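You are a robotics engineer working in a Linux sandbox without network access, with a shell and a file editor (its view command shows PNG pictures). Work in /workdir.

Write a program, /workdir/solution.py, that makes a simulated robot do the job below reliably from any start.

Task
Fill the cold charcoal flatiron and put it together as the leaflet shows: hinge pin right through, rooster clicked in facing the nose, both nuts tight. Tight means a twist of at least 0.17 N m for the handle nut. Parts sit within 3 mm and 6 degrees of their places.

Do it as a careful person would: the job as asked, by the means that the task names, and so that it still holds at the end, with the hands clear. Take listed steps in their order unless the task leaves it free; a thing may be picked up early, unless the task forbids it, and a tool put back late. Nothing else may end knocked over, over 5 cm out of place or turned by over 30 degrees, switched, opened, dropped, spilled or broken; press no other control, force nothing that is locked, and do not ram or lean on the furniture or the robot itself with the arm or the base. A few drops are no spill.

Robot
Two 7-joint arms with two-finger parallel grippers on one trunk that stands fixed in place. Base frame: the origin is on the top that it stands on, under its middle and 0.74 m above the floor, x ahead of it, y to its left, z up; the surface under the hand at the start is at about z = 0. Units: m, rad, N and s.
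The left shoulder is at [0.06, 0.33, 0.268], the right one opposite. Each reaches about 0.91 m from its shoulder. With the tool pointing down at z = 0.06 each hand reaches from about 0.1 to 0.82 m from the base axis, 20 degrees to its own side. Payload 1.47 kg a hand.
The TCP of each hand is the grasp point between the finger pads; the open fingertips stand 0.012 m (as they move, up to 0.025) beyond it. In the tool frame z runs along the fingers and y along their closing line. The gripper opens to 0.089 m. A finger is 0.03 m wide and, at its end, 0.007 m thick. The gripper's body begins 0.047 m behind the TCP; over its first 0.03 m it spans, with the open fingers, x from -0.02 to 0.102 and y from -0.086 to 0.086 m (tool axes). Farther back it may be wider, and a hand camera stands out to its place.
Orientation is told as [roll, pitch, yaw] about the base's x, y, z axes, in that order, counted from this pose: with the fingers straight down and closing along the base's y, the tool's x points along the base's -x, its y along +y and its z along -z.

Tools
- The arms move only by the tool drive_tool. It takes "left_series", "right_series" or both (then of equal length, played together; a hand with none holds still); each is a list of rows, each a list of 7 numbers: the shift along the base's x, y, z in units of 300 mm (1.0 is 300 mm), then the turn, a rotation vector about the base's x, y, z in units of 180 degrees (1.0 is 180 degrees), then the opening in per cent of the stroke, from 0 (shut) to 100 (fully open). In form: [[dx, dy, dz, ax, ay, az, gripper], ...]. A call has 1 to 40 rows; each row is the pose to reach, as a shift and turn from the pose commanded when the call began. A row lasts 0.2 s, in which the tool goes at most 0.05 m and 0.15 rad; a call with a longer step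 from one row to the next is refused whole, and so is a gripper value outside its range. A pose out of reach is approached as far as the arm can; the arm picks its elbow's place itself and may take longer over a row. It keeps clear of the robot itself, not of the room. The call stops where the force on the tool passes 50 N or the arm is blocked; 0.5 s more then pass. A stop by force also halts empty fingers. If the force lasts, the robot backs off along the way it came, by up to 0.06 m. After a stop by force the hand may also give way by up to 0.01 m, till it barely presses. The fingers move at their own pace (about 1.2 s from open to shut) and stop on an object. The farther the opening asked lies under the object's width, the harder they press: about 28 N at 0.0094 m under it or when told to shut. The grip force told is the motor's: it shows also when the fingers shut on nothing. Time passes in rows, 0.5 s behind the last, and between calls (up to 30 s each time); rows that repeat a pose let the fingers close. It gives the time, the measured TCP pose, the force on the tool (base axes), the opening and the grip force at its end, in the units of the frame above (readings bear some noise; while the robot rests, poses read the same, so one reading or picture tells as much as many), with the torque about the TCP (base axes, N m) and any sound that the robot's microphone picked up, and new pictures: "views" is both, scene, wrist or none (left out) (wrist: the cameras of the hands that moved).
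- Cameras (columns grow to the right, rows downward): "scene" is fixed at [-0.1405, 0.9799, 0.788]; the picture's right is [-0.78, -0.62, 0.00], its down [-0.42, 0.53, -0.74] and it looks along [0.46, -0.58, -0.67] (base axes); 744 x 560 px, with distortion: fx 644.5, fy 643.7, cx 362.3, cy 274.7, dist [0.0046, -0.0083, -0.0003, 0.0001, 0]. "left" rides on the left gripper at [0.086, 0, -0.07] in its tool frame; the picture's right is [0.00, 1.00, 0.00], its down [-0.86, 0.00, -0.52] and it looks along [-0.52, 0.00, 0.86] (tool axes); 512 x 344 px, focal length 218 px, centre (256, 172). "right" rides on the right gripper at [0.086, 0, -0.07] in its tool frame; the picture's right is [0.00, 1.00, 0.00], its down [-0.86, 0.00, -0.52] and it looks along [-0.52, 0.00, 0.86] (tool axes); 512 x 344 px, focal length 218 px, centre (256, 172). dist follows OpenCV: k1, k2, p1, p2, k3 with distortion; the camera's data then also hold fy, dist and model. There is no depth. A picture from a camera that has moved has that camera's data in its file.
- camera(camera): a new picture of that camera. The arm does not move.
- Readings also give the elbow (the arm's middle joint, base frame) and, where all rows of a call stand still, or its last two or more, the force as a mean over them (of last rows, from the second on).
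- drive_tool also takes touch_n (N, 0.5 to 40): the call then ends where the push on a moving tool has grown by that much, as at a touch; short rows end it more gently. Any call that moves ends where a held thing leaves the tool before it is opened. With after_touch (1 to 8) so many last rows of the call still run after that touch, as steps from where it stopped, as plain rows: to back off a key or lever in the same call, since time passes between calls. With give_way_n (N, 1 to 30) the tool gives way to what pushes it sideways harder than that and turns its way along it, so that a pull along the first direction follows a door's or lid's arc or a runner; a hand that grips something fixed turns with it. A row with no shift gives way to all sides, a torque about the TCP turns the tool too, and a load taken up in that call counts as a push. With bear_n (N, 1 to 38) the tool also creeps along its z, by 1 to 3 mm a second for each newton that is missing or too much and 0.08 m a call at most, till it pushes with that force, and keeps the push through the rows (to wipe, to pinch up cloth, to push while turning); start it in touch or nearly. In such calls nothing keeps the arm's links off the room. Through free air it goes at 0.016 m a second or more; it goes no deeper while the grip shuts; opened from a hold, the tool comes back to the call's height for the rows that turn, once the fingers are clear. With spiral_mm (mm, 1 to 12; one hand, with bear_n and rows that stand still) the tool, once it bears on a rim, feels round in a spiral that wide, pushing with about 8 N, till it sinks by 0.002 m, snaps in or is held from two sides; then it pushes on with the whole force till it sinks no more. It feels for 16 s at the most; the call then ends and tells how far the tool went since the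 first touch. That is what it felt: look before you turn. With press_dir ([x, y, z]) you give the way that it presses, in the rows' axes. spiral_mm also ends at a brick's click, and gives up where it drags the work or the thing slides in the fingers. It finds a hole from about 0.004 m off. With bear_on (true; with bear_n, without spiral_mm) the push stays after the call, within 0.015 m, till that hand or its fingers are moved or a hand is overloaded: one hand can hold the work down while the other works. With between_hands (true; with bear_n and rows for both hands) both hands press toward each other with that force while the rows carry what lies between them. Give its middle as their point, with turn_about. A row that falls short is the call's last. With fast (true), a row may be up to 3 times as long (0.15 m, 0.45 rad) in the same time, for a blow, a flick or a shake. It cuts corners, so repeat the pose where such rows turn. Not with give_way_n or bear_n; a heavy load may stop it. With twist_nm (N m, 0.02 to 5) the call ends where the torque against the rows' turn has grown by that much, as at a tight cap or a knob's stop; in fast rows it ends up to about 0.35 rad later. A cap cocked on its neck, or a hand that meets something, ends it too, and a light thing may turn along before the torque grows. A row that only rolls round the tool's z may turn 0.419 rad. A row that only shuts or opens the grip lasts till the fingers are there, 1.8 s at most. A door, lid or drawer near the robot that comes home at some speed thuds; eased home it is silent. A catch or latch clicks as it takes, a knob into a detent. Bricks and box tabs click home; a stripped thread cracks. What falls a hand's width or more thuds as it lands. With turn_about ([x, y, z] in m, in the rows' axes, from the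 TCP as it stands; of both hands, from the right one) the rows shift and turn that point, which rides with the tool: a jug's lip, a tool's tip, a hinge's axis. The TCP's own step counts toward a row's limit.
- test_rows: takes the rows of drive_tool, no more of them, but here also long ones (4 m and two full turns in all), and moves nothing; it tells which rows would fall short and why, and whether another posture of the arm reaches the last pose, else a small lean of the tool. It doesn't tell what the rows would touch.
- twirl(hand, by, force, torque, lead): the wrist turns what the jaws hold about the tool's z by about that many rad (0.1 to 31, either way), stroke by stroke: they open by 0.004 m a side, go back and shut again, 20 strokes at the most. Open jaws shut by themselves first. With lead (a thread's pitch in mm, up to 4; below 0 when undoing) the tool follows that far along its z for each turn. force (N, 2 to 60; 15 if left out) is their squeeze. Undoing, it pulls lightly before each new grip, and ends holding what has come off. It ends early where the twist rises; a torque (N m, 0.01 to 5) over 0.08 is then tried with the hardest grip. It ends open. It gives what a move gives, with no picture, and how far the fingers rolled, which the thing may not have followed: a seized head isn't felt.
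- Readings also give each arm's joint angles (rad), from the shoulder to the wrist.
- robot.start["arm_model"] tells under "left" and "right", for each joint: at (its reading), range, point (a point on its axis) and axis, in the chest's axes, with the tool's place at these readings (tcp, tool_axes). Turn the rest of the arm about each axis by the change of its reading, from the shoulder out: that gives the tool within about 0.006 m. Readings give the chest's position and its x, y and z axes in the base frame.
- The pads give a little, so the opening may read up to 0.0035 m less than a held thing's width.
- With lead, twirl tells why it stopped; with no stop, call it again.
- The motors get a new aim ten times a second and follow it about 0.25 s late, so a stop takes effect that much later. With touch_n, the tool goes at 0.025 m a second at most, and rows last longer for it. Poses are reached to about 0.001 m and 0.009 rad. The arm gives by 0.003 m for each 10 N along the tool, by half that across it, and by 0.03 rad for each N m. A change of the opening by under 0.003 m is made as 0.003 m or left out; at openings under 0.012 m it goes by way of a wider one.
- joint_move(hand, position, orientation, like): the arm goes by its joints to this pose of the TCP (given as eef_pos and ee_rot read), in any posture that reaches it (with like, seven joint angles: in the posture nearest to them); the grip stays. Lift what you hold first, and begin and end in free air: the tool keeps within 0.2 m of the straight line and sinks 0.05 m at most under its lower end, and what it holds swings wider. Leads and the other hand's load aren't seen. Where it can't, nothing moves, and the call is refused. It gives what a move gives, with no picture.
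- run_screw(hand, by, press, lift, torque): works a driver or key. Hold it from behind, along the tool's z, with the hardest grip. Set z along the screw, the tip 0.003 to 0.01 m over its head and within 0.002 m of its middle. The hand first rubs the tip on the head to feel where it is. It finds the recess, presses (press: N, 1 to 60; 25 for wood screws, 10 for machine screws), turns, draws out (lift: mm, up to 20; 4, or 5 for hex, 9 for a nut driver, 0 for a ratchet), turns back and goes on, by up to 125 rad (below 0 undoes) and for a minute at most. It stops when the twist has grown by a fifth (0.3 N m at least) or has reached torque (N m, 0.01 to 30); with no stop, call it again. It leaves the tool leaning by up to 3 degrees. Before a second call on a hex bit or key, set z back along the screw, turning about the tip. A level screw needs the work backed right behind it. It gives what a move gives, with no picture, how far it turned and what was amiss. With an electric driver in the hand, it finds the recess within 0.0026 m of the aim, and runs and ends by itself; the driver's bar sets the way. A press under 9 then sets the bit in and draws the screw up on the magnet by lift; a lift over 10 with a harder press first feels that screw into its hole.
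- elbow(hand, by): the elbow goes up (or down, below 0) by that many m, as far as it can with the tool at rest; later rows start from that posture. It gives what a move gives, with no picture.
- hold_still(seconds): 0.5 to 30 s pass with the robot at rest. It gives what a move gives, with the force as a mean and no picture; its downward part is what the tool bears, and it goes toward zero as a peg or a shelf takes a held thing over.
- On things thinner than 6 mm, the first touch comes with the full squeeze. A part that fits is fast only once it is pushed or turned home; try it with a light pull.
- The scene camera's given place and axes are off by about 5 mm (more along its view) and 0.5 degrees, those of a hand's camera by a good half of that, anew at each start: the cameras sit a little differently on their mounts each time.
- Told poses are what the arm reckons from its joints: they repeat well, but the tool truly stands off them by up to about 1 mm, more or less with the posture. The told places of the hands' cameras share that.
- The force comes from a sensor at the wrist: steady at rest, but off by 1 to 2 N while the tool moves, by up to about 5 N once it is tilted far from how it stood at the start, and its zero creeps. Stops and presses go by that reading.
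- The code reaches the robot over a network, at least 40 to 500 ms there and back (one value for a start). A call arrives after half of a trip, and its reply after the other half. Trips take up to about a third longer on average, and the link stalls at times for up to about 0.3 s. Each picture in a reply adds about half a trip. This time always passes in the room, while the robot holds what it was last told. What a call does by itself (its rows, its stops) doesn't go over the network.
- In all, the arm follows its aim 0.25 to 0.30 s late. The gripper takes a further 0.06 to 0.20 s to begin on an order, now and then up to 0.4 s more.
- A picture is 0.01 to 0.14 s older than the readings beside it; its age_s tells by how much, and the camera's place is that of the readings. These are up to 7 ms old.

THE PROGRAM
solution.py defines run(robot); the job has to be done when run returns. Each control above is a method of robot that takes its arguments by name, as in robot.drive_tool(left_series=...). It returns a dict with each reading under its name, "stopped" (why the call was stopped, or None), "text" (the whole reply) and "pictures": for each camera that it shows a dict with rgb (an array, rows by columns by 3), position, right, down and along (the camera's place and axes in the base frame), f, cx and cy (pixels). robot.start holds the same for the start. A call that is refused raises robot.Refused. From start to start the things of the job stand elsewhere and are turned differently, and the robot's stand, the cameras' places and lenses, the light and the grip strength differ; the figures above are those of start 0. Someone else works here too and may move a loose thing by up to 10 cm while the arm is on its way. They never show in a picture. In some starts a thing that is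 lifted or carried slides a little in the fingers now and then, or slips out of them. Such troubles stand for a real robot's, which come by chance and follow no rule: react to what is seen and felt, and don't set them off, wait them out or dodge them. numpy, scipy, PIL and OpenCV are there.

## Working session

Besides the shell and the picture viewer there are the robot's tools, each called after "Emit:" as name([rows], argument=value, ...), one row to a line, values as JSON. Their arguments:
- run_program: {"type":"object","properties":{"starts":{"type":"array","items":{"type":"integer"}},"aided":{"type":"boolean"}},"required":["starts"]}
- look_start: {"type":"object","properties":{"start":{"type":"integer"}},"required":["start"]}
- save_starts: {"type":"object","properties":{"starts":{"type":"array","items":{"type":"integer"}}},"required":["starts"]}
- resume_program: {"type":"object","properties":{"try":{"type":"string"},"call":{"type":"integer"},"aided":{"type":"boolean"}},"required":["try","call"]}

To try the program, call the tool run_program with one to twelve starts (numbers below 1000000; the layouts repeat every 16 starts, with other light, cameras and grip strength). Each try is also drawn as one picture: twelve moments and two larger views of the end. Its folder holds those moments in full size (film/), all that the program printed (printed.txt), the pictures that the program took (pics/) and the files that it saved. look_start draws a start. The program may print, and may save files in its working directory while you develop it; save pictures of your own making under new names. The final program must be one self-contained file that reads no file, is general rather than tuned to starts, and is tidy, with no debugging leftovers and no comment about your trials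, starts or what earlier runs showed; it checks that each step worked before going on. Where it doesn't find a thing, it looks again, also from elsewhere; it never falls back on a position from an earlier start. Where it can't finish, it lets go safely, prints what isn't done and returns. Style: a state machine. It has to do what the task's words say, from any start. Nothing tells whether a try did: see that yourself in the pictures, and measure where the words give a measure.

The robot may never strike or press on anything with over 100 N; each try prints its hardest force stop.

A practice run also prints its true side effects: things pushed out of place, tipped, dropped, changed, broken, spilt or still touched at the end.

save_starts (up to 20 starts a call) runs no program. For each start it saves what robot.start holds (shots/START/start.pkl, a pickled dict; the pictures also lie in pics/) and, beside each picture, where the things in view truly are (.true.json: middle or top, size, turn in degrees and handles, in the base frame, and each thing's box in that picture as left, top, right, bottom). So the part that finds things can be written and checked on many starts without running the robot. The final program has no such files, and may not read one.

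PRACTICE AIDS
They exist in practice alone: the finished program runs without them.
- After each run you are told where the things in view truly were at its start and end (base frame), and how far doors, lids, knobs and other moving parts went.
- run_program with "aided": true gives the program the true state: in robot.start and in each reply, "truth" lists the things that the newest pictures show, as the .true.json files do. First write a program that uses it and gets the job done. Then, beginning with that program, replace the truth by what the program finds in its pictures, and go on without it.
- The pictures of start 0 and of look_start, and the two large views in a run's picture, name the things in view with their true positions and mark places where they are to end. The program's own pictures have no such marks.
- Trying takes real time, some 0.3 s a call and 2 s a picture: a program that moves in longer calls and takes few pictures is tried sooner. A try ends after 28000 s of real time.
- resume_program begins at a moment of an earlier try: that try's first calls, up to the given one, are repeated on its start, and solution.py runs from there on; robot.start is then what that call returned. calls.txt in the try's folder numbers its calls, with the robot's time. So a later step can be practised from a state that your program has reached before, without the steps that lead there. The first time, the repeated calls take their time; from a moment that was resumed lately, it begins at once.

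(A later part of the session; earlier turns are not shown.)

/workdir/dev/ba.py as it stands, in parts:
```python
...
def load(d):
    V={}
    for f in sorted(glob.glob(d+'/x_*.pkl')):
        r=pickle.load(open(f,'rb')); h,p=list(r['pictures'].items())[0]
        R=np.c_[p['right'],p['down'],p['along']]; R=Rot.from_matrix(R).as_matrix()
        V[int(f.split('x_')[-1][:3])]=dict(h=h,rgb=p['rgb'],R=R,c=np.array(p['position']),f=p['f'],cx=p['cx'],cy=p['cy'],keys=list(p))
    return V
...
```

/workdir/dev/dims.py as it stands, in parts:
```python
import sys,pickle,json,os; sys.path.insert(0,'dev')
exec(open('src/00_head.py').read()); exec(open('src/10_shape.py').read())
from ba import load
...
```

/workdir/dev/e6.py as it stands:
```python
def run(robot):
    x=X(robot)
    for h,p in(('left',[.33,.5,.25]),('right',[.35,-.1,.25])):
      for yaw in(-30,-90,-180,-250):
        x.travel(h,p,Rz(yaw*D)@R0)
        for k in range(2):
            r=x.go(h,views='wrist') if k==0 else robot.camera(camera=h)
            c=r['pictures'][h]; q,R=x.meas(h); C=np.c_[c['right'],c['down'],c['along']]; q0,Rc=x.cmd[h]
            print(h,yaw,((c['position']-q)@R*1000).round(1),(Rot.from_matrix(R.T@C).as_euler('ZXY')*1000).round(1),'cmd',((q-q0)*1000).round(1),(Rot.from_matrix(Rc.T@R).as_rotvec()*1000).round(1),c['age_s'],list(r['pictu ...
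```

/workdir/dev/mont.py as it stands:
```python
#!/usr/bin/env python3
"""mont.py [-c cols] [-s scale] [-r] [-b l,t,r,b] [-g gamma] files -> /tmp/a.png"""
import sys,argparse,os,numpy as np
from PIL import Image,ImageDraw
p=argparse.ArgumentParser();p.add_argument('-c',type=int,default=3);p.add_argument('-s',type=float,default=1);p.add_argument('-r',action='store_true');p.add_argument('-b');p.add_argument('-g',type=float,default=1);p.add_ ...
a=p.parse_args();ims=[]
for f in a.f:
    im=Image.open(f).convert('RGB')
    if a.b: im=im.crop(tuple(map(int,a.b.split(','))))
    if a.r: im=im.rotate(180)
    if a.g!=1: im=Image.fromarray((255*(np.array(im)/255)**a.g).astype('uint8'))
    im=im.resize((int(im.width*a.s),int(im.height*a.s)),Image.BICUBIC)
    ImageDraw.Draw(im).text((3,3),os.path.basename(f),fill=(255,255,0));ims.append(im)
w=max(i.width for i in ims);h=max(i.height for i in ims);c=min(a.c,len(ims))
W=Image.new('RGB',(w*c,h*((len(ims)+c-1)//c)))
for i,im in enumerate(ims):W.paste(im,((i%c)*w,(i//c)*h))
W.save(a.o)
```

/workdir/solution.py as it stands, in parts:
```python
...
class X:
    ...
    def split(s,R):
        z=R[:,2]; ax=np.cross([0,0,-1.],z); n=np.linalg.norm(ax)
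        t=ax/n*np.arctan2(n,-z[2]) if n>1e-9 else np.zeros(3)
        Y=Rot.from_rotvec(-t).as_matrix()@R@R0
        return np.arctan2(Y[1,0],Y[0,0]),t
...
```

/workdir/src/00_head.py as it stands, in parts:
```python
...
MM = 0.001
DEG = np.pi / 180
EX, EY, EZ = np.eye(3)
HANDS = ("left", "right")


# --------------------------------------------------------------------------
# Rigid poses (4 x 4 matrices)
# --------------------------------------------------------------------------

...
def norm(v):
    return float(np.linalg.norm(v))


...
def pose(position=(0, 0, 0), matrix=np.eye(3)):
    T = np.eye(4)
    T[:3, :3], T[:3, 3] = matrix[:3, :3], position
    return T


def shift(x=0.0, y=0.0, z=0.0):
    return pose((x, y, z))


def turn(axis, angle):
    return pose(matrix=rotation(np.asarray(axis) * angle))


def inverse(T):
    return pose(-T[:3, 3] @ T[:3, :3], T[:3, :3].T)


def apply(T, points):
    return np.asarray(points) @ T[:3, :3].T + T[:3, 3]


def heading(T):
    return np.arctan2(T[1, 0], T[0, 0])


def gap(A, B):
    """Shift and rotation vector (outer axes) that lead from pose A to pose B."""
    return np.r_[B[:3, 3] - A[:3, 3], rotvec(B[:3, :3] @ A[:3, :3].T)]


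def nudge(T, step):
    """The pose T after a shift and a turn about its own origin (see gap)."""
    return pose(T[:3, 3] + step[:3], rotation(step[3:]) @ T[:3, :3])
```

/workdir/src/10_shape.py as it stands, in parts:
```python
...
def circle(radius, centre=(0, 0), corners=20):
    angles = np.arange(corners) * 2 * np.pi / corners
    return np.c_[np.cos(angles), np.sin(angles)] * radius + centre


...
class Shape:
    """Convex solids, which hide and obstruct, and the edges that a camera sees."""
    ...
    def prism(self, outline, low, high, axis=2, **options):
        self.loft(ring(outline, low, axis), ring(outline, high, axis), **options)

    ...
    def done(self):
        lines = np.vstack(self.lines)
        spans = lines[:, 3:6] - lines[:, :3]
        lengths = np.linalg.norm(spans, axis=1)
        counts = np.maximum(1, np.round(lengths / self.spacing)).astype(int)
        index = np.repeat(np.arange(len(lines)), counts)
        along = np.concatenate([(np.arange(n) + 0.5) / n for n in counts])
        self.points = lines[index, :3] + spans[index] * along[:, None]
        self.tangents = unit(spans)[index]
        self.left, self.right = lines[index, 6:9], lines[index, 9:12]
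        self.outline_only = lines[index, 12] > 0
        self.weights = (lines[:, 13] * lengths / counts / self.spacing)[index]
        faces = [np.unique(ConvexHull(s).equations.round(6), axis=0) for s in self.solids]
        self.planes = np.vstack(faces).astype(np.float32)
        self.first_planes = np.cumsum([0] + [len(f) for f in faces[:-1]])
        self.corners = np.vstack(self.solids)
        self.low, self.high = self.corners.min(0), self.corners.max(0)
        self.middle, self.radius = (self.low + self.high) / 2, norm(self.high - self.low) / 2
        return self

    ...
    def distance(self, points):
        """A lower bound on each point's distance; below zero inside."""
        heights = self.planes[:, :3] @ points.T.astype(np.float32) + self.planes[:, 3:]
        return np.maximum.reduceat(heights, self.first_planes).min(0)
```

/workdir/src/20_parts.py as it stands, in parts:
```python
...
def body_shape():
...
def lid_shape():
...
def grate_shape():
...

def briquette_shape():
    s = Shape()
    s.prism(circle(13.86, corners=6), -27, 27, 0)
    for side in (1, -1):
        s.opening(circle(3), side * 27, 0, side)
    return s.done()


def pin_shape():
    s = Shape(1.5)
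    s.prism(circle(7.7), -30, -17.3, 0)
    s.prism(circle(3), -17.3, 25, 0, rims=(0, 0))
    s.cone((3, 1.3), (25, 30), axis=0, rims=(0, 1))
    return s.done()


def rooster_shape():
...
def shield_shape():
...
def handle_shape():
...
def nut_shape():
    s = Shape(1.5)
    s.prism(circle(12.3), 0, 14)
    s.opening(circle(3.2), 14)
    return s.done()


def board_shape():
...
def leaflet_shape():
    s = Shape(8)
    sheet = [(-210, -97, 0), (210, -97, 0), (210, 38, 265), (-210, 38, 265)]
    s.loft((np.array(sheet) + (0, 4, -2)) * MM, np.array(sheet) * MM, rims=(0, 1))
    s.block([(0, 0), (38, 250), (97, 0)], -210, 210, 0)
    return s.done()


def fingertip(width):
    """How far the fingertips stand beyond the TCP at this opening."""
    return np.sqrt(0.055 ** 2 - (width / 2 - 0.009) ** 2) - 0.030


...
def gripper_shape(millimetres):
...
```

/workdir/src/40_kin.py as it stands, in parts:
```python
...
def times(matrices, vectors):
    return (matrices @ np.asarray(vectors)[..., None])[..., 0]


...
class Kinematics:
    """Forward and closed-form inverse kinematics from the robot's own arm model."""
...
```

View /tmp/a.png

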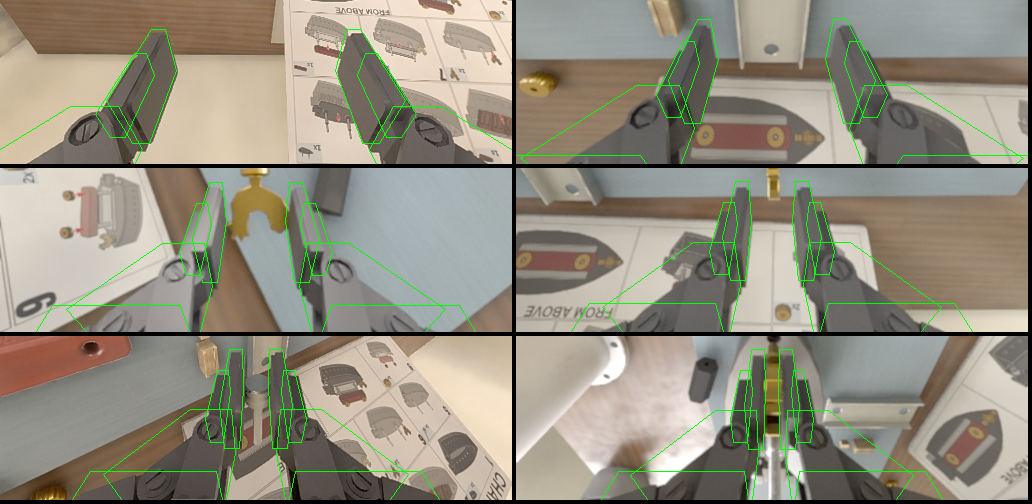

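```bash
cd /workdir; cat > src/25_catalogue.py <<'EOF'


# --------------------------------------------------------------------------
# The parts: how they look, how they lie and how they can be held
# --------------------------------------------------------------------------

DOWN = turn(EY, np.pi)
UPRIGHT = np.eye(4)


@dataclass(eq=False)
class Grasp:
    """The tool's pose in a part's frame and the part's width there."""
    tool: np.ndarray
    width: float


def pinches(points, yaws, width, depth, leans=(0,), frame=UPRIGHT):
    """Grasps from above on points (mm) with the pads' lowest corner a depth under them."""
    grasps = []
    for point, yaw, lean in product(points, np.radians(yaws), np.radians(leans)):
        slope = abs(np.sin(lean))
        inset = min(15, depth / (2 * slope + 1e-9))
        beyond = (depth - inset * slope) / np.cos(lean) * MM - fingertip(width * MM)
        grasps.append(Grasp(pose(np.array(point) * MM) @ frame @ turn(EZ, yaw) @ DOWN @ turn(EY, lean)
                            @ shift(np.sign(lean) * (15 - inset) * MM, 0, beyond), width * MM))
    return grasps


def spins(axis, count, through=(0, 0, 0)):
    centre = pose(np.array(through) * MM)
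    return [centre @ turn(axis, 2 * np.pi * i / count) @ inverse(centre) for i in range(count)]


@dataclass(eq=False)
class Part:
    name: str
    shape: Shape
    tint: str
    holds: list = field(default_factory=list)         # grasps with which it can be fitted
    spare_holds: list = field(default_factory=list)   # grasps that only serve to lay it out better
    symmetries: list = field(default_factory=lambda: [UPRIGHT])
    rests: list = field(default_factory=lambda: [UPRIGHT])   # how it can lie, the usual way first


LEANS = (0, 20, -20, 40, -40)
BOARD = Part("board", board_shape(), "blue")
LEAFLET = Part("leaflet", leaflet_shape(), "pale")
BODY = Part("body", body_shape(), "dark")
GRATE = Part("grate", grate_shape(), "rust",
             pinches([(-0.5, 0, 27)], (90, -90), 4, 12),
             pinches([(-0.5, 0, 28)], (90, -90), 4, 15, LEANS))
BRIQUETTE = Part("briquette", briquette_shape(), "dark",
                 pinches([(0, 0, 8)], (90, -90), 54, 4),
                 pinches([(0, 0, 2)], (90, -90), 54, 11, LEANS)
                 + pinches([(0, 0, 0), (16, 0, 0)], (0, 180), 27.7, 9, LEANS),
                 [a @ b for a in spins(EX, 6) for b in spins(EZ, 2)])
LID = Part("lid", lid_shape(), "dark",
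           pinches([(POSTS[1], 0, 55)], (180,), 11, 20),
           pinches([(x, 0, 55) for x in POSTS], (90, -90), 11, 16, LEANS))
PIN = Part("hinge pin", pin_shape(), "pale",
           pinches([(-34, 0, 0)], (0,), 15.4, 4, frame=turn(EX, 35 * DEG)),
           pinches([(-24, 0, 0)], (0, 180), 15.4, 5),
           spins(EX, 18))
ROOSTER = Part("rooster", rooster_shape(), "brass",
               pinches([(0, 0, 22)], (0,), 7.9, 13),
               pinches([(0.4, 0, 30)], (90, -90), 36.5, 5, (35, -35), turn(EX, -98 * DEG)),
               rests=[turn(EX, 98 * DEG), turn(EX, -98 * DEG)])
SHIELD = Part("heat shield", shield_shape(), "pale",
              pinches([(0, 0, 7)], (0, 180), 50, 5),
              pinches([(x, 0, 8) for x in (0, 35)], (0, 180), 50, 6, LEANS),
              spins(EZ, 2))
HANDLE = Part("handle", handle_shape(), "red",
              pinches([(0, 0, 13)], (0, 180), 28, 9),
              pinches([(x, 0, 13) for x in (0, 30)], (0, 180), 28, 10, LEANS),
              spins(EZ, 2))
NUT = Part("nut", nut_shape(), "brass",
           pinches([(0, 0, 8)], range(0, 360, 30), 24.8, 5),
           pinches([(0, 0, 9)], (0,), 24.8, 6, LEANS),
           spins(EZ, 24))
EOF
cat > src/45_world.py <<'EOF'


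# --------------------------------------------------------------------------
# What stands where
# --------------------------------------------------------------------------

class Trouble(Exception):
    """A step went wrong; the state machine decides what follows."""


@dataclass(eq=False)
class Thing:
    part: Part
    pose: np.ndarray

    @property
    def middle(self):
        return apply(self.pose, self.part.shape.middle)


def separation(shape, T, things, far=0.03):
    """The least distance between a shape at T and the things, up to far."""
    least = far
    for thing in things:
        other, relative = thing.part.shape, inverse(thing.pose) @ T
        for a, b, into_b in ((shape, other, relative), (other, shape, inverse(relative))):
            if b.distance(apply(into_b, a.middle[None]))[0] > a.radius + least:
                break
            points = apply(into_b, a.skin)
            points = points[((points > b.low - least) & (points < b.high + least)).all(1)]
            if len(points):
                least = min(least, b.distance(points).min())
    return least


def lowest(shape, T):
    return (shape.corners @ T[2, :3]).min() + T[2, 3]
EOF
cat > src/50_arm.py <<'EOF'


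# --------------------------------------------------------------------------
# One arm
# --------------------------------------------------------------------------

class Arm:
    """The calls that move one arm, and what they read back."""

    def __init__(self, robot, hand):
        self.robot, self.hand = robot, hand
        self.kinematics = Kinematics(robot.start, hand)
        self.mount = CAMERA_MOUNT
        self.note(robot.start)
        self.aim, self.opening = self.tool, self.width

    def note(self, reply):
        def value(name):
            return np.array(reply[f"{self.hand}_{name}"], float)
        self.reply = reply
        self.tool = pose(value("eef_pos"), Rotation.from_euler("xyz", value("ee_rot")).as_matrix()) @ DOWN
        self.posture, self.width = value("joint angles"), float(value("grip_width"))
        self.force, self.torque = value("force"), value("ft_torque")

    def series(self, poses):
        """Rows that lead through the poses, counted from the pose last commanded."""
        scale = np.repeat([0.3, np.pi], 3)
        percent = float(np.clip(100 * self.opening / FULL_OPENING, 0, 100))
        return {f"{self.hand}_series": [(gap(self.aim, T) / scale).tolist() + [percent] for T in poses]}

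    def can_follow(self, poses):
        some = [poses[i] for i in np.unique(np.linspace(0, len(poses) - 1, 30).astype(int))]
        try:
            return "short" not in self.robot.test_rows(**self.series(some))["text"]
        except self.robot.Refused:
            return False

    def follow(self, poses, **options):
        """Go through the poses, a row each; tells whether the way was free."""
        for first in range(0, len(poses), 40):
            rows, start = poses[first:first + 40], self.aim
            self.note(self.robot.drive_tool(**self.series(rows), **options))
            self.aim = rows[-1]
            if self.reply["stopped"]:
                self.aim = nearest_on([start] + rows, self.tool)
                return False
        return True

    def line(self, goal, speed=0.1, **options):
        return self.follow(between(self.aim, goal, speed), **options)

    def grip(self, opening):
        self.opening = opening
        self.follow([self.aim])

    def swing(self, posture, goal):
        """Go by the joints to a pose, in the given posture."""
        angles = Rotation.from_matrix((goal @ DOWN)[:3, :3]).as_euler("xyz")
        self.note(self.robot.joint_move(hand=self.hand, position=goal[:3, 3].tolist(),
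                                        orientation=angles.tolist(), like=posture.tolist()))
        self.aim = self.tool if self.reply["stopped"] else goal
        return not self.reply["stopped"]


def between(start, goal, speed):
    """Poses a row apart on the straight way to the goal."""
    step = gap(start, goal)
    stride = speed * 0.2
    count = int(max(norm(step[:3]) / stride, norm(step[3:]) / min(0.14, 8 * stride))) + 1
    return [nudge(start, step * (i + 1) / count) for i in range(count)]


def nearest_on(poses, tool):
    """Where on a way the tool has stopped; the tool's own pose if that is off the way."""
    fine = [T for a, b in zip(poses, poses[1:]) for T in (nudge(a, gap(a, b) * i / 10) for i in range(11))]
    nearest = min(fine, key=lambda T: apart(T, tool))
    return nearest if apart(nearest, tool) < 3 * MM else tool


def apart(A, B, lever=0.05):
    """How far two poses differ, with turns counted at the end of a lever."""
    step = gap(A, B)
    return norm(step[:3]) + lever * norm(step[3:])
EOF
cat > src/55_ways.py <<'EOF'


# --------------------------------------------------------------------------
# Postures and ways that keep clear of everything
# --------------------------------------------------------------------------

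class Ways:
    """Moves the arms among the known things."""

    def __init__(self, robot):
        self.robot = robot
        self.arms = [Arm(robot, hand) for hand in HANDS]
        self.things, self.board = [], None
        stand = Shape(10)
        for arm in self.arms:
            foot = arm.kinematics.shoulder[:2] / MM
            stand.prism(circle(64, foot, 12), 0, 14)
            stand.prism(circle(54, foot, 12), 14, 330)
        stand.prism(circle(45, corners=12), 0, 330)
        self.stand = Thing(Part("robot", stand.done(), "pale"), UPRIGHT)

    def other(self, arm):
        return self.arms[arm is self.arms[0]]

    def obstacles(self, without=()):
        return [thing for thing in self.things + [self.stand] if thing not in without]

    def room(self, tool, opening, without=()):
        """The free space round the gripper."""
        shape = gripper_shape(round(opening / MM))
        return min(separation(shape, tool, self.obstacles(without)), lowest(shape, tool))

    def arm_room(self, arm, postures):
        """The free space round the elbow, forearm and wrist in each posture."""
        balls = arm.kinematics.balls(postures)
        points = balls.reshape(-1, 3)
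        free = points[:, 2].copy()
        for thing in self.obstacles():
            if thing.part.shape.high[2] > 0.06:
                free = np.minimum(free, thing.part.shape.distance(apply(inverse(thing.pose), points)))
        if self.board:
            along, across = apply(inverse(self.board.pose), points).T[:2]
            free = np.minimum.reduce([free, BENCH[0] - abs(along), BENCH[1] - across])
        return free.reshape(balls.shape[:2]).min(1) - ARM_RADIUS

    def posture(self, arm, tool, near=None):
        """The easiest clear posture for a pose and its cost, or None and infinity."""
        postures = arm.kinematics.postures(tool)
        costs = arm.kinematics.strain(postures)
        if near is not None:
            costs = 0.3 * costs + ((postures - near) ** 2).sum(1)
        best = np.argsort(costs)[:12]
        if len(best):
            best = best[self.arm_room(arm, postures[best]) > 5 * MM]
        return (postures[best[0]], costs[best[0]]) if len(best) else (None, np.inf)

    def route(self, arm, goal, posture, load=None):
        """Stations (posture, pose) of the lowest clear way up, across and down to the goal."""
        start = (arm.posture, arm.aim)
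        in_hand = load and inverse(arm.tool) @ load.pose

        def free(postures):
            rooms = self.arm_room(arm, postures) + 10 * MM
            for i, tool in enumerate(arm.kinematics.links(postures)[:, 7]):
                rooms[i] = min(rooms[i], self.room(tool, arm.width, [load]))
                if load:
                    shape, T = load.part.shape, tool @ in_hand
                    rooms[i] = min(rooms[i], separation(shape, T, self.obstacles([load])), lowest(shape, T))
            return rooms

        def raised(station, height):
            if station[1][2, 3] > height - 10 * MM:
                return station
            T = shift(z=height - station[1][2, 3]) @ station[1]
            return self.posture(arm, T, station[0])[0], T

        needed = min(18 * MM, free(np.array([arm.posture, posture])).min() - 2 * MM)
        for height in (0, 0.1, 0.14, 0.18, 0.22, 0.26, 0.31, 0.37):
            up, over = raised(start, height), raised((posture, goal), height)
            if up[0] is not None and over[0] is not None:
                if free(np.linspace(up[0], over[0], 4 + int(abs(over[0] - up[0]).max() * 10))).min() >= needed:
                    return [start, up, over, (posture, goal)]
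        raise Trouble("no clear way for the arm")

    def make_room(self, arm, postures):
        """Send the other arm aside if these postures come near it."""
        other = self.other(arm)
        theirs = np.r_[other.kinematics.balls(other.posture)[0], [other.tool[:3, 3], other.kinematics.shoulder]]
        mine = np.r_[arm.kinematics.balls(postures).reshape(-1, 3), arm.kinematics.links(postures)[:, 7, :3, 3]]
        if cKDTree(theirs).query(mine)[0].min() < 0.30:
            self.park(other)

    def park(self, arm):
        """Turn an arm outward, as far as the bench allows."""
        shoulder = arm.kinematics.shoulder
        for angle in np.radians([75, 55, 35, 15, 0]) * np.sign(shoulder[1]):
            goal = pose(shoulder * (1, 1, 0)) @ turn(EZ, angle) @ shift(0.34, 0, 0.28) @ turn(EZ, np.pi) @ DOWN
            posture, _ = self.posture(arm, goal)
            wide = self.board and posture is not None and abs(apply(inverse(self.board.pose), goal[:3, 3])[0]) < BENCH[0] - 0.15
            if wide or angle == 0:
                break
        if apart(arm.tool, goal) > 20 * MM:
            self.drive(arm, self.route(arm, goal, posture))

    def travel(self, arm, goal, near=None, load=None):
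        """Bring the tool to a pose in free air."""
        posture, _ = self.posture(arm, goal, near)
        if posture is None:
            raise Trouble("a pose is out of reach")
        stations = self.route(arm, goal, posture, load)
        self.make_room(arm, np.linspace(stations[1][0], stations[2][0], 8))
        self.drive(arm, stations, load)

    def drive(self, arm, stations, load=None):
        """An empty hand crosses by its joints, a loaded one more gently by rows."""
        (_, start), (first, up), (last, over), (_, goal) = stations
        if apart(start, up) > MM and not arm.line(up, 0.15):
            raise Trouble("the arm was stopped on its way up")
        count = 3 + int(abs(last - first).max() * 12)
        shares = (1 - np.cos(np.linspace(0, np.pi, count + 1))) / 2
        marks = [up, *arm.kinematics.links(first + shares[1:-1, None] * (last - first))[:, 7], over]
        rows = [T for a, b in zip(marks, marks[1:]) for T in between(a, b, 0.15)]
        if load and arm.can_follow(rows + between(over, goal, 0.15)):
            arrived = arm.follow(rows)
        else:
            try:
                arrived = arm.swing(last, over)
            except self.robot.Refused as refusal:
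                raise Trouble(f"the arm cannot get there ({refusal})") from None
        if not arrived or apart(over, goal) > MM and not arm.line(goal, 0.12):
            raise Trouble("the arm was stopped on its way")
        if apart(arm.tool, goal) > 6 * MM:
            arm.aim = arm.tool
            raise Trouble("the arm fell short")

    def hover(self, arm, target, height, yaws):
        """Hold the camera at a height over the target, with the handiest of the yaws."""
        options = []
        for yaw in yaws:
            goal = pose(target) @ turn(EZ, yaw) @ shift(0.086 - 0.36 * height, 0, height - 0.07) @ DOWN
            posture, cost = self.posture(arm, goal)
            if posture is not None and self.room(goal, arm.width) > 15 * MM:
                options.append((cost + 0.1 * abs(posture - arm.posture).max(), goal))
        for cost, goal in sorted(options, key=lambda option: option[0])[:3]:
            if cost < AWKWARD:
                try:
                    self.travel(arm, goal)
                    return True
                except Trouble as trouble:
                    print(f"looking from elsewhere: {trouble}")
        return False
EOF
python3 - <<'EOF'
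p='src/40_kin.py'; s=open(p).read()
s+='''
    def balls(self, postures):
        """Points along the elbow, forearm and wrist, for each posture."""
        links = self.links(postures)
        elbow, wrist, flange = (times(links[:, i, :3, :3], self.pivots[i]) + links[:, i, :3, 3] for i in (3, 4, 6))
        forearm, tool_axis = times(links[:, 3, :3, :3], self.axes[4]), links[:, 7, :3, 2]
        bend = wrist + forearm * ((elbow - wrist) * forearm).sum(1, keepdims=True)
        return np.stack([elbow, *np.linspace(bend, wrist, 5), flange - 0.097 * tool_axis,
                         flange - 0.03 * tool_axis], axis=1)

    def strain(self, postures):
        """How awkward each posture is: elbow out, wrist twisted, joints near their ends."""
        margin = np.minimum(postures - self.low, self.high - postures)
        return (1.5 * postures[:, 2] ** 2 + 0.4 * postures[:, 4] ** 2
                + 4 * (np.maximum(0, 1 - margin / 0.25) ** 2).sum(1))
'''
open(p,'w').write(s)
p='src/10_shape.py'; s=open(p).read()
s=s.replace('''        self.low, self.high = self.corners.min(0), self.corners.max(0)
''','''        self.skin = np.r_[self.corners, self.points]
        self.skin = self.skin[np.unique((self.skin / (2 * MM)).round(), axis=0, return_index=True)[1]]
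        self.low, self.high = self.corners.min(0), self.corners.max(0)
''')
open(p,'w').write(s)
p='src/00_head.py'; s=open(p).read()
s=s.replace('''HANDS = ("left", "right")
''','''HANDS = ("left", "right")
FULL_OPENING = 0.089
ARM_RADIUS = 0.06
BENCH = (0.76, 0.39)    # the arms stay this near to the board's middle: along it, and beyond it
AWKWARD = 3.0           # postures with more strain than this are a last resort
''')
open(p,'w').write(s)
EOF
cat > src/30_view.py <<'EOF'


# --------------------------------------------------------------------------
# Pictures
# --------------------------------------------------------------------------

CAMERA_MOUNT = shift(0.086, 0, -0.07) @ turn(EY, -0.5435) @ turn(EZ, np.pi / 2)
EOF
cat > dev/collect.py <<'EOF'


import pickle,time
def run(robot):
    W=Ways(robot); L,R=W.arms; truth={}; n=[0]
    def snap(arm,tag):
        r=robot.camera(camera=arm.hand); p=r['pictures'][arm.hand]; n[0]+=1
        pickle.dump(dict(pic=p,tool=arm.tool,aim=arm.aim,width=arm.width,hand=arm.hand,truth=r['truth'],q=arm.posture),open(f'v_{n[0]:03d}_{tag}.pkl','wb'))
        add(r['truth'])
    def add(T):
        for t in T:
            k=t['name']
            if any(w in k for w in('briq','nut')): k+=str(np.round(t['centre'][:2],2))
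            truth[k]=t
    add(robot.start['truth'])
    def P(k,z): t=truth[k]; return pose((*t['centre'][:2],z))@turn(EZ,t['yaw']*DEG)
    W.board=Thing(BOARD,P('charcoal flatiron work board',0)); body=Thing(BODY,P('flatiron body',.009))
    W.things=[W.board,body,Thing(LEAFLET,P('charcoal flatiron leaflet',0))]
    if 'flatiron lid' in truth: W.things.append(Thing(LID,P('flatiron lid',.009)))
    ALL=np.arange(12)*np.pi/6
    def pick(p): return sorted(W.arms,key=lambda a:abs(norm(p[:2]-a.kinematics.shoulder[:2])-.3))
    for a in W.arms: snap(a,'start')
    for al in(-.36,-.12,.12,.36):
        for ac in(-.15,.12):
            p=apply(W.board.pose,(al,ac,0))
            for a in pick(p):
                t=time.time()
                if W.hover(a,p,.33,[0,np.pi]) or W.hover(a,p,.36,ALL): snap(a,'survey'); print(al,ac,a.hand,a.posture.round(1),a.reply['time'],round(time.time()-t,1),(gap(a.aim,a.tool)*1000).round(1)); break
            else: print('no view',al,ac)
    for a in W.arms:
        for i in range(6):
            if W.hover(a,body.middle+(.03,0,0),.17 if i%2 else .22,[i*np.pi/3,i*np.pi/3+.3]): snap(a,'cal')
            else: print('no cal',a.hand,i)
    for k,t in sorted(truth.items(),key=lambda kt:kt[1]['centre'][1]):
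        tag=[w for w in('grate','briq','lid','pin','shield','wooden','rooster','nut') if w in k.split('[')[0].replace('briquette','briq').split()]
        if not tag: continue
        p=np.array(t['centre']); a=pick(p)[0]
        if any(W.hover(a,p,h,ALL) for h in(.16,.2,.25,.3)):
            snap(a,tag[0]); y=heading(a.tool@DOWN)
            if any(W.hover(a,p,h,y+np.radians([90,-90,60,-60,120,-120])) for h in(.16,.2,.25,.3)): snap(a,tag[0])
            else: print('no 2nd',k)
        else: print('no close',k)
EOF
cat src/*.py dev/collect.py > solution.py; python3 -c "exec(open('solution.py').read())"
```

```text
(no output)
```

Emit:
run_program(starts=[10], aided=true)

```text
start 10: the program crashed; ended at 0 s after 0 calls; force stops 0; side effects: none; picture: runs/019_start10/film.png
truly, at the start (base frame, m): fire grate middle [0.158, 0.59, 0.025], turned 78.0 degrees; charcoal briquette middle [0.257, 0.582, 0.021], turned 154.0 degrees; charcoal briquette middle [0.397, 0.399, 0.021], turned 156.0 degrees; charcoal briquette middle [0.099, 0.428, 0.012], turned -47.0 degrees; flatiron lid middle [0.182, 0.034, 0.061], turned -135.0 degrees; hinge pin middle [0.372, 0.145, 0.026], turned -90.0 degrees; heat shield middle [0.393, 0.255, 0.015], turned -74.0 degrees; wooden handle middle [0.327, 0.025, 0.02], turned -90.0 degrees; rooster latch middle [0.364, 0.496, 0.017], turned -35.0 degrees; handle nut middle [0.44, 0.094, 0.011], turned 145.0 degrees; handle nut middle [0.499, -0.048, 0.007], turned 168.0 degrees; folded orange pouch middle [0.11, 0.865, 0.009], turned -96.0 degrees; coiled strap middle [0.011, 0.881, 0.009], turned 90.0 degrees; folded green pouch middle [0.21, 0.9, 0.009], turned -86.0 degrees; charcoal flatiron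 leaflet middle [0.574, 0.308, 0.133], turned -90.0 degrees; pink mailer right inner wall middle [0.06, 1.006, 0.002], turned to 0.0 degrees (shut 90.0, open 0.0)
truly, at the end (base frame, m): fire grate middle [0.158, 0.59, 0.025], turned 78.0 degrees; charcoal briquette middle [0.257, 0.582, 0.021], turned 154.0 degrees; charcoal briquette middle [0.397, 0.399, 0.021], turned 156.0 degrees; charcoal briquette middle [0.099, 0.428, 0.012], turned -47.0 degrees; flatiron lid middle [0.182, 0.034, 0.061], turned -135.0 degrees; hinge pin middle [0.372, 0.145, 0.026], turned -90.0 degrees; heat shield middle [0.393, 0.255, 0.015], turned -74.0 degrees; wooden handle middle [0.327, 0.025, 0.02], turned -90.0 degrees; rooster latch middle [0.364, 0.496, 0.017], turned -35.0 degrees; handle nut middle [0.44, 0.094, 0.011], turned 145.0 degrees; handle nut middle [0.499, -0.048, 0.007], turned 168.0 degrees; folded orange pouch middle [0.11, 0.865, 0.009], turned -96.0 degrees; coiled strap middle [0.011, 0.881, 0.009], turned 90.0 degrees; folded green pouch middle [0.21, 0.9, 0.009], turned -86.0 degrees; charcoal flatiron leaflet middle [0.574, 0.308, 0.133], turned -90.0 degrees; pink mailer right inner wall middle [0.06, 1.006, 0.002], turned to 0.0 degrees (shut 90.0, open 0.0)
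truly, parts that move: pink mailer right inner wall turns from 90 (shut) to 0 (open) degrees: 0 at the start, 0 to 0 on the way, 0 at the end
Traceback (most recent call last):
  File "solution.py", line 806, in run
    W.board=Thing(BOARD,P('charcoal flatiron work board',0)); body=Thing(BODY,P('flatiron body',.009))
                        ~^^^^^^^^^^^^^^^^^^^^^^^^^^^^^^^^^^
  File "solution.py", line 805, in P
    def P(k,z): t=truth[k]; return pose((*t['centre'][:2],z))@turn(EZ,t['yaw']*DEG)
                  ~~~~~^^^
KeyError: 'charcoal flatiron work board'
```

```bash
cd /workdir; ls runs/019*/ | tr '\n' ' '
```

```text
film film.png pics printed.txt solution.py 
```

```bash
cd /workdir; python3 - <<'EOF'
import pickle
for i in range(16):
    import json,glob
    N={}
    for f in glob.glob(f'shots/{i}/pics/*.true.json'):
        for t in json.load(open(f))['things']: N[t['name']]=t['centre']
    print(i,[N.get(k) for k in('charcoal flatiron work board','flatiron body','hinge pin','charcoal flatiron leaflet')])
p='dev/collect.py'; s=open(p).read()
s=s.replace("    def P(k,z)","""    if 'charcoal flatiron work board' not in truth: truth['charcoal flatiron work board']=dict(centre=np.array(truth['hinge pin']['centre'])+(-.08,.155,0),yaw=-90)
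    truth.setdefault('flatiron body',dict(centre=np.array(truth['charcoal flatiron work board']['centre'])+(-.05,0,0),yaw=-90))
    def P(k,z)""")
open(p,'w').write(s)
EOF
cat src/*.py dev/collect.py > solution.py
```

```text
0 [[0.342, 0.3, 0.017], [0.292, 0.3, 0.05], [0.422, 0.145, 0.026], [0.616, 0.28, 0.133]]
1 [[0.292, 0.3, 0.017], None, [0.372, 0.145, 0.026], [0.578, 0.321, 0.133]]
2 [[0.342, 0.3, 0.017], [0.292, 0.299, 0.05], [0.422, 0.145, 0.026], [0.618, 0.316, 0.133]]
3 [[0.292, 0.3, 0.017], [0.242, 0.299, 0.05], [0.372, 0.145, 0.026], [0.567, 0.334, 0.133]]
4 [[0.292, 0.3, 0.017], [0.242, 0.299, 0.05], [0.372, 0.145, 0.026], [0.565, 0.3, 0.133]]
5 [[0.342, 0.25, 0.017], [0.292, 0.25, 0.05], [0.422, 0.095, 0.026], None]
6 [None, None, [0.372, 0.145, 0.026], None]
7 [[0.342, 0.25, 0.017], [0.292, 0.25, 0.05], [0.422, 0.095, 0.026], [0.61, 0.292, 0.133]]
8 [None, None, [0.372, 0.145, 0.026], [0.563, 0.271, 0.133]]
9 [None, [0.292, 0.299, 0.05], [0.422, 0.145, 0.026], [0.615, 0.3, 0.133]]
10 [None, None, [0.372, 0.145, 0.026], [0.574, 0.308, 0.133]]
11 [[0.342, 0.25, 0.017], [0.292, 0.25, 0.05], [0.422, 0.095, 0.026], [0.615, 0.25, 0.133]]
12 [None, None, [0.372, 0.145, 0.026], [0.559, 0.351, 0.133]]
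13 [None, None, [0.372, 0.145, 0.026], [0.578, 0.307, 0.133]]
14 [None, [0.292, 0.25, 0.05], [0.422, 0.095, 0.026], [0.605, 0.222, 0.133]]
15 [[0.342, 0.05, 0.017], [0.292, 0.05, 0.05], [0.422, -0.105, 0.026], [0.626, 0.041, 0.133]]
```

Emit:
run_program(starts=[10], aided=true)

```text
start 10: the program ran to its end; ended at 113 s after 93 calls; force stops 0; side effects: none; picture: runs/020_start10/film.png
truly, at the start (base frame, m): fire grate middle [0.158, 0.59, 0.025], turned 78.0 degrees; charcoal briquette middle [0.257, 0.582, 0.021], turned 154.0 degrees; charcoal briquette middle [0.397, 0.399, 0.021], turned 156.0 degrees; charcoal briquette middle [0.099, 0.428, 0.012], turned -47.0 degrees; flatiron lid middle [0.182, 0.034, 0.061], turned -135.0 degrees; hinge pin middle [0.372, 0.145, 0.026], turned -90.0 degrees; heat shield middle [0.393, 0.255, 0.015], turned -74.0 degrees; wooden handle middle [0.327, 0.025, 0.02], turned -90.0 degrees; rooster latch middle [0.364, 0.496, 0.017], turned -35.0 degrees; handle nut middle [0.44, 0.094, 0.011], turned 145.0 degrees; handle nut middle [0.499, -0.048, 0.007], turned 168.0 degrees; folded orange pouch middle [0.11, 0.865, 0.009], turned -96.0 degrees; coiled strap middle [0.011, 0.881, 0.009], turned 90.0 degrees; folded green pouch middle [0.21, 0.9, 0.009], turned -86.0 degrees; charcoal flatiron leaflet middle [0.574, 0.308, 0.133], turned -90.0 degrees; pink mailer right inner wall middle [0.06, 1.006, 0.002], turned to 0.0 degrees (shut 90.0, open 0.0)
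truly, at the end (base frame, m): fire grate middle [0.158, 0.59, 0.025], turned 78.0 degrees; charcoal briquette middle [0.257, 0.582, 0.021], turned 154.0 degrees; charcoal briquette middle [0.397, 0.399, 0.021], turned 156.0 degrees; charcoal briquette middle [0.099, 0.428, 0.012], turned -47.0 degrees; flatiron lid middle [0.182, 0.034, 0.061], turned -135.0 degrees; hinge pin middle [0.372, 0.145, 0.026], turned -90.0 degrees; heat shield middle [0.393, 0.255, 0.015], turned -74.0 degrees; wooden handle middle [0.327, 0.025, 0.02], turned -90.0 degrees; rooster latch middle [0.364, 0.496, 0.017], turned -35.0 degrees; handle nut middle [0.44, 0.094, 0.011], turned 145.0 degrees; handle nut middle [0.499, -0.048, 0.007], turned 168.0 degrees; flatiron body middle [0.242, 0.299, 0.05], turned -90.0 degrees; charcoal flatiron work board middle [0.292, 0.3, 0.017], turned -90.0 degrees; folded orange pouch middle [0.11, 0.865, 0.009], turned -96.0 degrees; folded green pouch middle [0.21, 0.9, 0.009], turned -86.0 degrees; coiled strap middle [0.011, 0.881, 0.009], turned 90.0 degrees
truly, parts that move: pink mailer right inner wall turns from 90 (shut) to 0 (open) degrees: 0 at the start, 0 to 0 on the way, 0 at the end
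-0.36 -0.15 left [-1.5 -0.5  0.   2.4  0.   1.2  1.7] 1.6 1.3 [ 0.1 -0.1  0.   2.   0.  -0. ]
-0.36 0.12 left [-0.8  0.1  0.1  1.8 -0.   1.2 -0.7] 5.2 3.0 [ 0.3 -0.2  0.4  0.   4.  -0.4]
-0.12 -0.15 left [-0.7 -1.3  0.   2.8  0.   1.6 -0.7] 7.6 2.0 [-0.3 -0.4 -1.  -2.  -2.  -1.6]
-0.12 0.12 left [-0.2 -0.3 -0.   2.2 -0.   1.2 -0.2] 10.5 2.3 [ 0.1  0.1  0.  -3.  -2.   0.6]
0.12 -0.15 left [ 0.9 -1.1  0.   2.7  0.   1.5  0.9] 17.0 4.7 [ 0.1  0.1 -0.2 -3.   0.  -3.6]
0.12 0.12 left [ 0.5 -0.2 -0.1  2.2 -0.   1.2  0.4] 19.7 2.0 [-0.7 -0.5  0.1 -2.  -2.   1.6]
0.36 -0.15 right [ 0.7 -0.6  0.4  2.3  0.2  1.4 -0. ] 25.8 4.9 [ 1.5 -0.4  0.1  0.7 -2.7 -1.6]
0.36 0.12 right [ 0.5 -0.   0.1  2.   0.   1.2  0.6] 28.2 2.0 [-0.3  0.2  0.5 -3.   2.  -1.6]
looking from elsewhere: the arm cannot get there (it found no way there; nothing moved)
looking from elsewhere: the arm cannot get there (it found no way there; nothing moved)
no cal right 0
looking from elsewhere: the arm cannot get there (it found no way there; nothing moved)
looking from elsewhere: the arm cannot get there (it found no way there; nothing moved)
no cal right 3
looking from elsewhere: the arm cannot get there (it found no way there; nothing moved)
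looking from elsewhere: the arm cannot get there (it found no way there; nothing moved)
no close charcoal briquette[0.1  0.43]
```

```bash
cd /workdir; ls runs/020*/ | tr '\n' ' '
```

```text
calls.txt film film.png pics printed.txt solution.py v_001_start.pkl v_002_start.pkl v_003_survey.pkl v_004_survey.pkl v_005_survey.pkl v_006_survey.pkl v_007_survey.pkl v_008_survey.pkl v_009_survey.pkl v_010_survey.pkl v_011_cal.pkl v_012_cal.pkl v_013_cal.pkl v_014_cal.pkl v_015_cal.pkl v_016_cal.pkl v_017_cal.pkl v_018_cal.pkl v_019_cal.pkl v_020_cal.pkl v_021_nut.pkl v_022_nut.pkl v_023_wooden.pkl v_024_wooden.pkl v_025_lid.pkl v_026_lid.pkl v_027_nut.pkl v_028_nut.pkl v_029_pin.pkl v_030_pin.pkl v_031_shield.pkl v_032_shield.pkl v_033_briq.pkl v_034_briq.pkl v_035_rooster.pkl v_036_rooster.pkl v_037_briq.pkl v_038_briq.pkl v_039_grate.pkl v_040_grate.pkl 
```

```bash
cd /workdir; python3 - <<'EOF'
import pickle,glob,numpy as np
np.set_printoptions(precision=2,suppress=True)
for f in sorted(glob.glob('runs/020*/v_*cal.pkl')):
    d=pickle.load(open(f,'rb')); print(d['hand'],d['tool'][:3,3],d['q'],{k:d['pic'][k] for k in d['pic'] if k not in('rgb','position','right','down','along')})
EOF
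sed -n 36,52p runs/020*/calls.txt | tr '\n' ';'; python3 dev/mont.py -c 3 -s 0.8 $(ls runs/020_start10/pics/*t.png | sed -n '5,12p;19p')
```

```text
left [0.28 0.3  0.2 ] [ 0.17 -0.94 -0.04  2.84 -0.03  1.24 -2.69] {'f': 217.9, 'cx': 256.0, 'cy': 172.0, 'age_s': 0.041}
left [0.29 0.32 0.15] [ 0.03 -0.85  0.01  2.95  0.01  1.04 -2.06] {'f': 217.9, 'cx': 256.0, 'cy': 172.0, 'age_s': 0.026}
left [0.27 0.31 0.2 ] [ 0.15 -0.99 -0.03  2.86 -0.03  1.27 -0.9 ] {'f': 217.9, 'cx': 256.0, 'cy': 172.0, 'age_s': 0.017}
left [0.25 0.29 0.15] [ 0.17 -1.05  0.03  3.02  0.02  1.17  0.47] {'f': 217.9, 'cx': 256.0, 'cy': 172.0, 'age_s': 0.036}
left [0.27 0.29 0.2 ] [ 0.17 -0.99  0.    2.86  0.    1.27  1.22] {'f': 217.9, 'cx': 256.0, 'cy': 172.0, 'age_s': 0.018}
left [0.29 0.28 0.15] [ 0.15 -0.8   0.05  2.92  0.04  1.02  2.56] {'f': 217.9, 'cx': 256.0, 'cy': 172.0, 'age_s': 0.029}
right [0.29 0.32 0.15] [ 1.04  0.94  0.41  0.91 -0.34  1.35 -2.82] {'f': 217.9, 'cx': 256.0, 'cy': 172.0, 'age_s': 0.015}
right [0.27 0.3  0.2 ] [ 1.25  0.76  0.01  1.03 -0.01  1.35  2.  ] {'f': 217.9, 'cx': 256.0, 'cy': 172.0, 'age_s': 0.023}
right [0.27 0.29 0.2 ] [ 1.2   0.71  0.08  1.11 -0.05  1.32  0.23] {'f': 217.9, 'cx': 256.0, 'cy': 172.0, 'age_s': 0.035}
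right [0.28 0.28 0.15] [ 1.2   0.7   0.02  1.28 -0.02  1.17 -0.86] {'f': 217.9, 'cx': 256.0, 'cy': 172.0, 'age_s': 0.032}
36 58.1 s joint_move;37 58.2 s camera;38 61.2 s joint_move;39 61.2 s camera;40 63.3 s joint_move;41 63.3 s camera;42 64.4 s drive_tool;43 66.9 s joint_move;44 69.1 s drive_tool;45 69.1 s camera;46 71.3 s joint_move;47 71.3 s camera;48 75.2 s joint_move;49 78.3 s joint_move;50 78.3 s camera;51 80.4 s joint_move;52 80.5 s camera;
```

View /tmp/a.png

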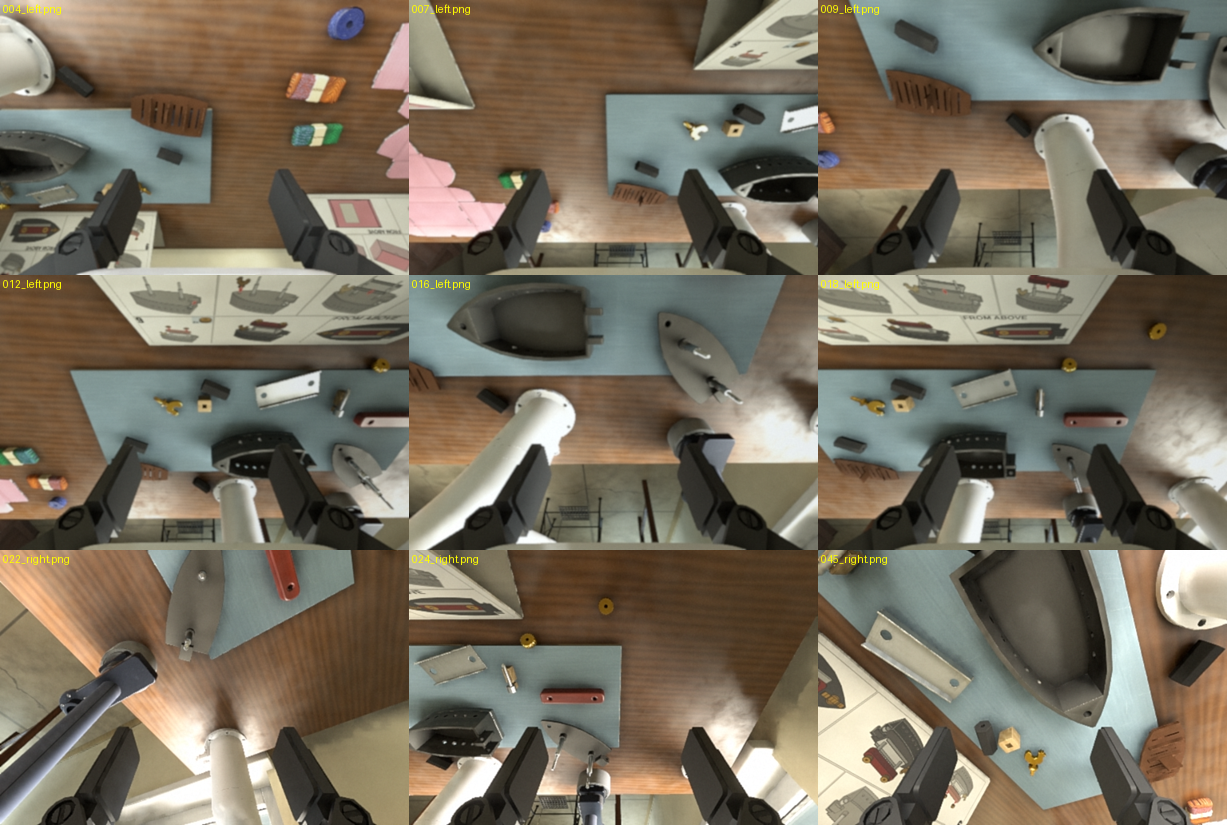

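```bash
cd /workdir; cat > dev/selfmap.py <<'EOF'


import pickle,time
def run(robot):
    W=Ways(robot); L,R=W.arms; rng=np.random.default_rng(0); out=[]
    W.board=Thing(BOARD,shift(.292,.3)@turn(EZ,-np.pi/2)); W.things=[W.board,Thing(LEAFLET,shift(.574,.308)@turn(EZ,-np.pi/2))]
    for a,home in((L,(.36,.33,.25)),(R,(.36,.0,.25))):
        W.park(W.other(a)); W.travel(a,pose(home)@turn(EZ,np.pi)@DOWN); K=a.kinematics; n=0
        while n<350:
            if a is L: az=rng.uniform(-1.6,1.7); r=rng.uniform(.08,.26); p=(.06+r*np.cos(az),.33+r*np.sin(az))
            else: p=(rng.uniform(.1,.3),rng.uniform(-.15,.42))
            z=rng.choice([.04,.1,.19,.27]); d=rng.uniform(0,6.28); l=rng.choice([0,0,20,40])*DEG
            T=pose((*p,z))@turn((np.cos(d),np.sin(d),0),l)@turn(EZ,rng.uniform(0,6.28))@DOWN
            Q=K.postures(T)
            if not len(Q) or K.strain(Q).min()>2.5: continue
            q=Q[K.strain(Q).argmin()]; n+=1
            t=robot.test_rows(**a.series(K.links(np.linspace(a.posture,q,7)[1:])[:,7]))['text']
            out.append((a.hand,T,q,t,W.other(a).posture,a.posture))
    pickle.dump(out,open('self.pkl','wb'))
EOF
cat src/*.py dev/selfmap.py > solution.py
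```

```text
(no output)
```

Emit:
resume_program(try="020_start10", call=3)

```text
start 10: the program ran to its end; ended at 49 s after 704 calls; force stops 0; side effects: none; picture: runs/021_start10/film.png
truly, at the start (base frame, m): fire grate middle [0.158, 0.59, 0.025], turned 78.0 degrees; charcoal briquette middle [0.257, 0.582, 0.021], turned 154.0 degrees; charcoal briquette middle [0.397, 0.399, 0.021], turned 156.0 degrees; charcoal briquette middle [0.099, 0.428, 0.012], turned -47.0 degrees; flatiron lid middle [0.182, 0.034, 0.061], turned -135.0 degrees; hinge pin middle [0.372, 0.145, 0.026], turned -90.0 degrees; heat shield middle [0.393, 0.255, 0.015], turned -74.0 degrees; wooden handle middle [0.327, 0.025, 0.02], turned -90.0 degrees; rooster latch middle [0.364, 0.496, 0.017], turned -35.0 degrees; handle nut middle [0.44, 0.094, 0.011], turned 145.0 degrees; handle nut middle [0.499, -0.048, 0.007], turned 168.0 degrees; folded orange pouch middle [0.11, 0.865, 0.009], turned -96.0 degrees; coiled strap middle [0.011, 0.881, 0.009], turned 90.0 degrees; folded green pouch middle [0.21, 0.9, 0.009], turned -86.0 degrees; charcoal flatiron leaflet middle [0.574, 0.308, 0.133], turned -90.0 degrees; pink mailer right inner wall middle [0.06, 1.006, 0.002], turned to 0.0 degrees (shut 90.0, open 0.0)
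truly, at the end (base frame, m): fire grate middle [0.158, 0.59, 0.025], turned 78.0 degrees; charcoal briquette middle [0.257, 0.582, 0.021], turned 154.0 degrees; charcoal briquette middle [0.397, 0.399, 0.021], turned 156.0 degrees; charcoal briquette middle [0.099, 0.428, 0.012], turned -47.0 degrees; flatiron lid middle [0.182, 0.034, 0.061], turned -135.0 degrees; hinge pin middle [0.372, 0.145, 0.026], turned -90.0 degrees; heat shield middle [0.393, 0.255, 0.015], turned -74.0 degrees; wooden handle middle [0.327, 0.025, 0.02], turned -90.0 degrees; rooster latch middle [0.364, 0.496, 0.017], turned -35.0 degrees; handle nut middle [0.44, 0.094, 0.011], turned 145.0 degrees; folded orange pouch middle [0.11, 0.865, 0.009], turned -96.0 degrees; folded green pouch middle [0.21, 0.9, 0.009], turned -86.0 degrees; coiled strap middle [0.011, 0.881, 0.009], turned 90.0 degrees; flatiron body middle [0.242, 0.299, 0.05], turned -90.0 degrees; charcoal flatiron work board middle [0.292, 0.3, 0.017], turned -90.0 degrees; charcoal flatiron leaflet middle [0.574, 0.308, 0.133], turned -90.0 degrees
truly, parts that move: pink mailer right inner wall turns from 90 (shut) to 0 (open) degrees: 0 at the start, 0 to 0 on the way, 0 at the end
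```

```bash
cd /workdir; python3 - <<'EOF'
import pickle,re,collections,glob
o=pickle.load(open(glob.glob('runs/021*/self.pkl')[0],'rb'))
c=collections.Counter((h,re.sub(r'[\d.,-]+','',t.split('(',1)[-1])[:150]) for h,T,q,t,*_ in o)
for k,v in c.most_common(14): print(v,k)
EOF
```

```text
261 ('left', 'every row is in reach')
227 ('right', 'every row is in reach')
48 ('right', 'row : the arm would meet the other arm; short by  m and  rad; no clear posture reaches the last pose from here; it does with the tool turned by [  ] r')
39 ('right', 'row : the arm would meet the other arm; short by  m and  rad; no clear posture reaches the last pose from here)')
38 ('left', "row : the arm would meet the robot's body; short by  m and  rad; no clear posture reaches the last pose from here)")
33 ('left', "row : the arm would meet the robot's body; short by  m and  rad; no clear posture reaches the last pose from here; it does with the tool turned by [  ")
22 ('right', "row : the arm would meet the robot's body; short by  m and  rad; another posture of the arm reaches the last pose)")
11 ('left', "row : the arm would meet the robot's body; short by  m and  rad; another posture of the arm reaches the last pose)")
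6 ('left', 'row : joint   at its end ( is at the shoulder); short by  m and  rad; another posture of the arm reaches the last pose)')
5 ('right', "row : the arm would meet the robot's body; short by  m and  rad; no clear posture reaches the last pose from here; it does with the tool turned by [  ")
4 ('right', 'row : the arm would meet the other arm; short by  m and  rad; another posture of the arm reaches the last pose)')
2 ('right', 'row : joint  at its end ( is at the shoulder); short by  m and  rad; another posture of the arm reaches the last pose)')
1 ('left', 'row : joint  at its end ( is at the shoulder); short by  m and  rad; another posture of the arm reaches the last pose)')
1 ('right', "row : the arm would meet the robot's body; short by  m and  rad; no clear posture reaches the last pose from here)")
```

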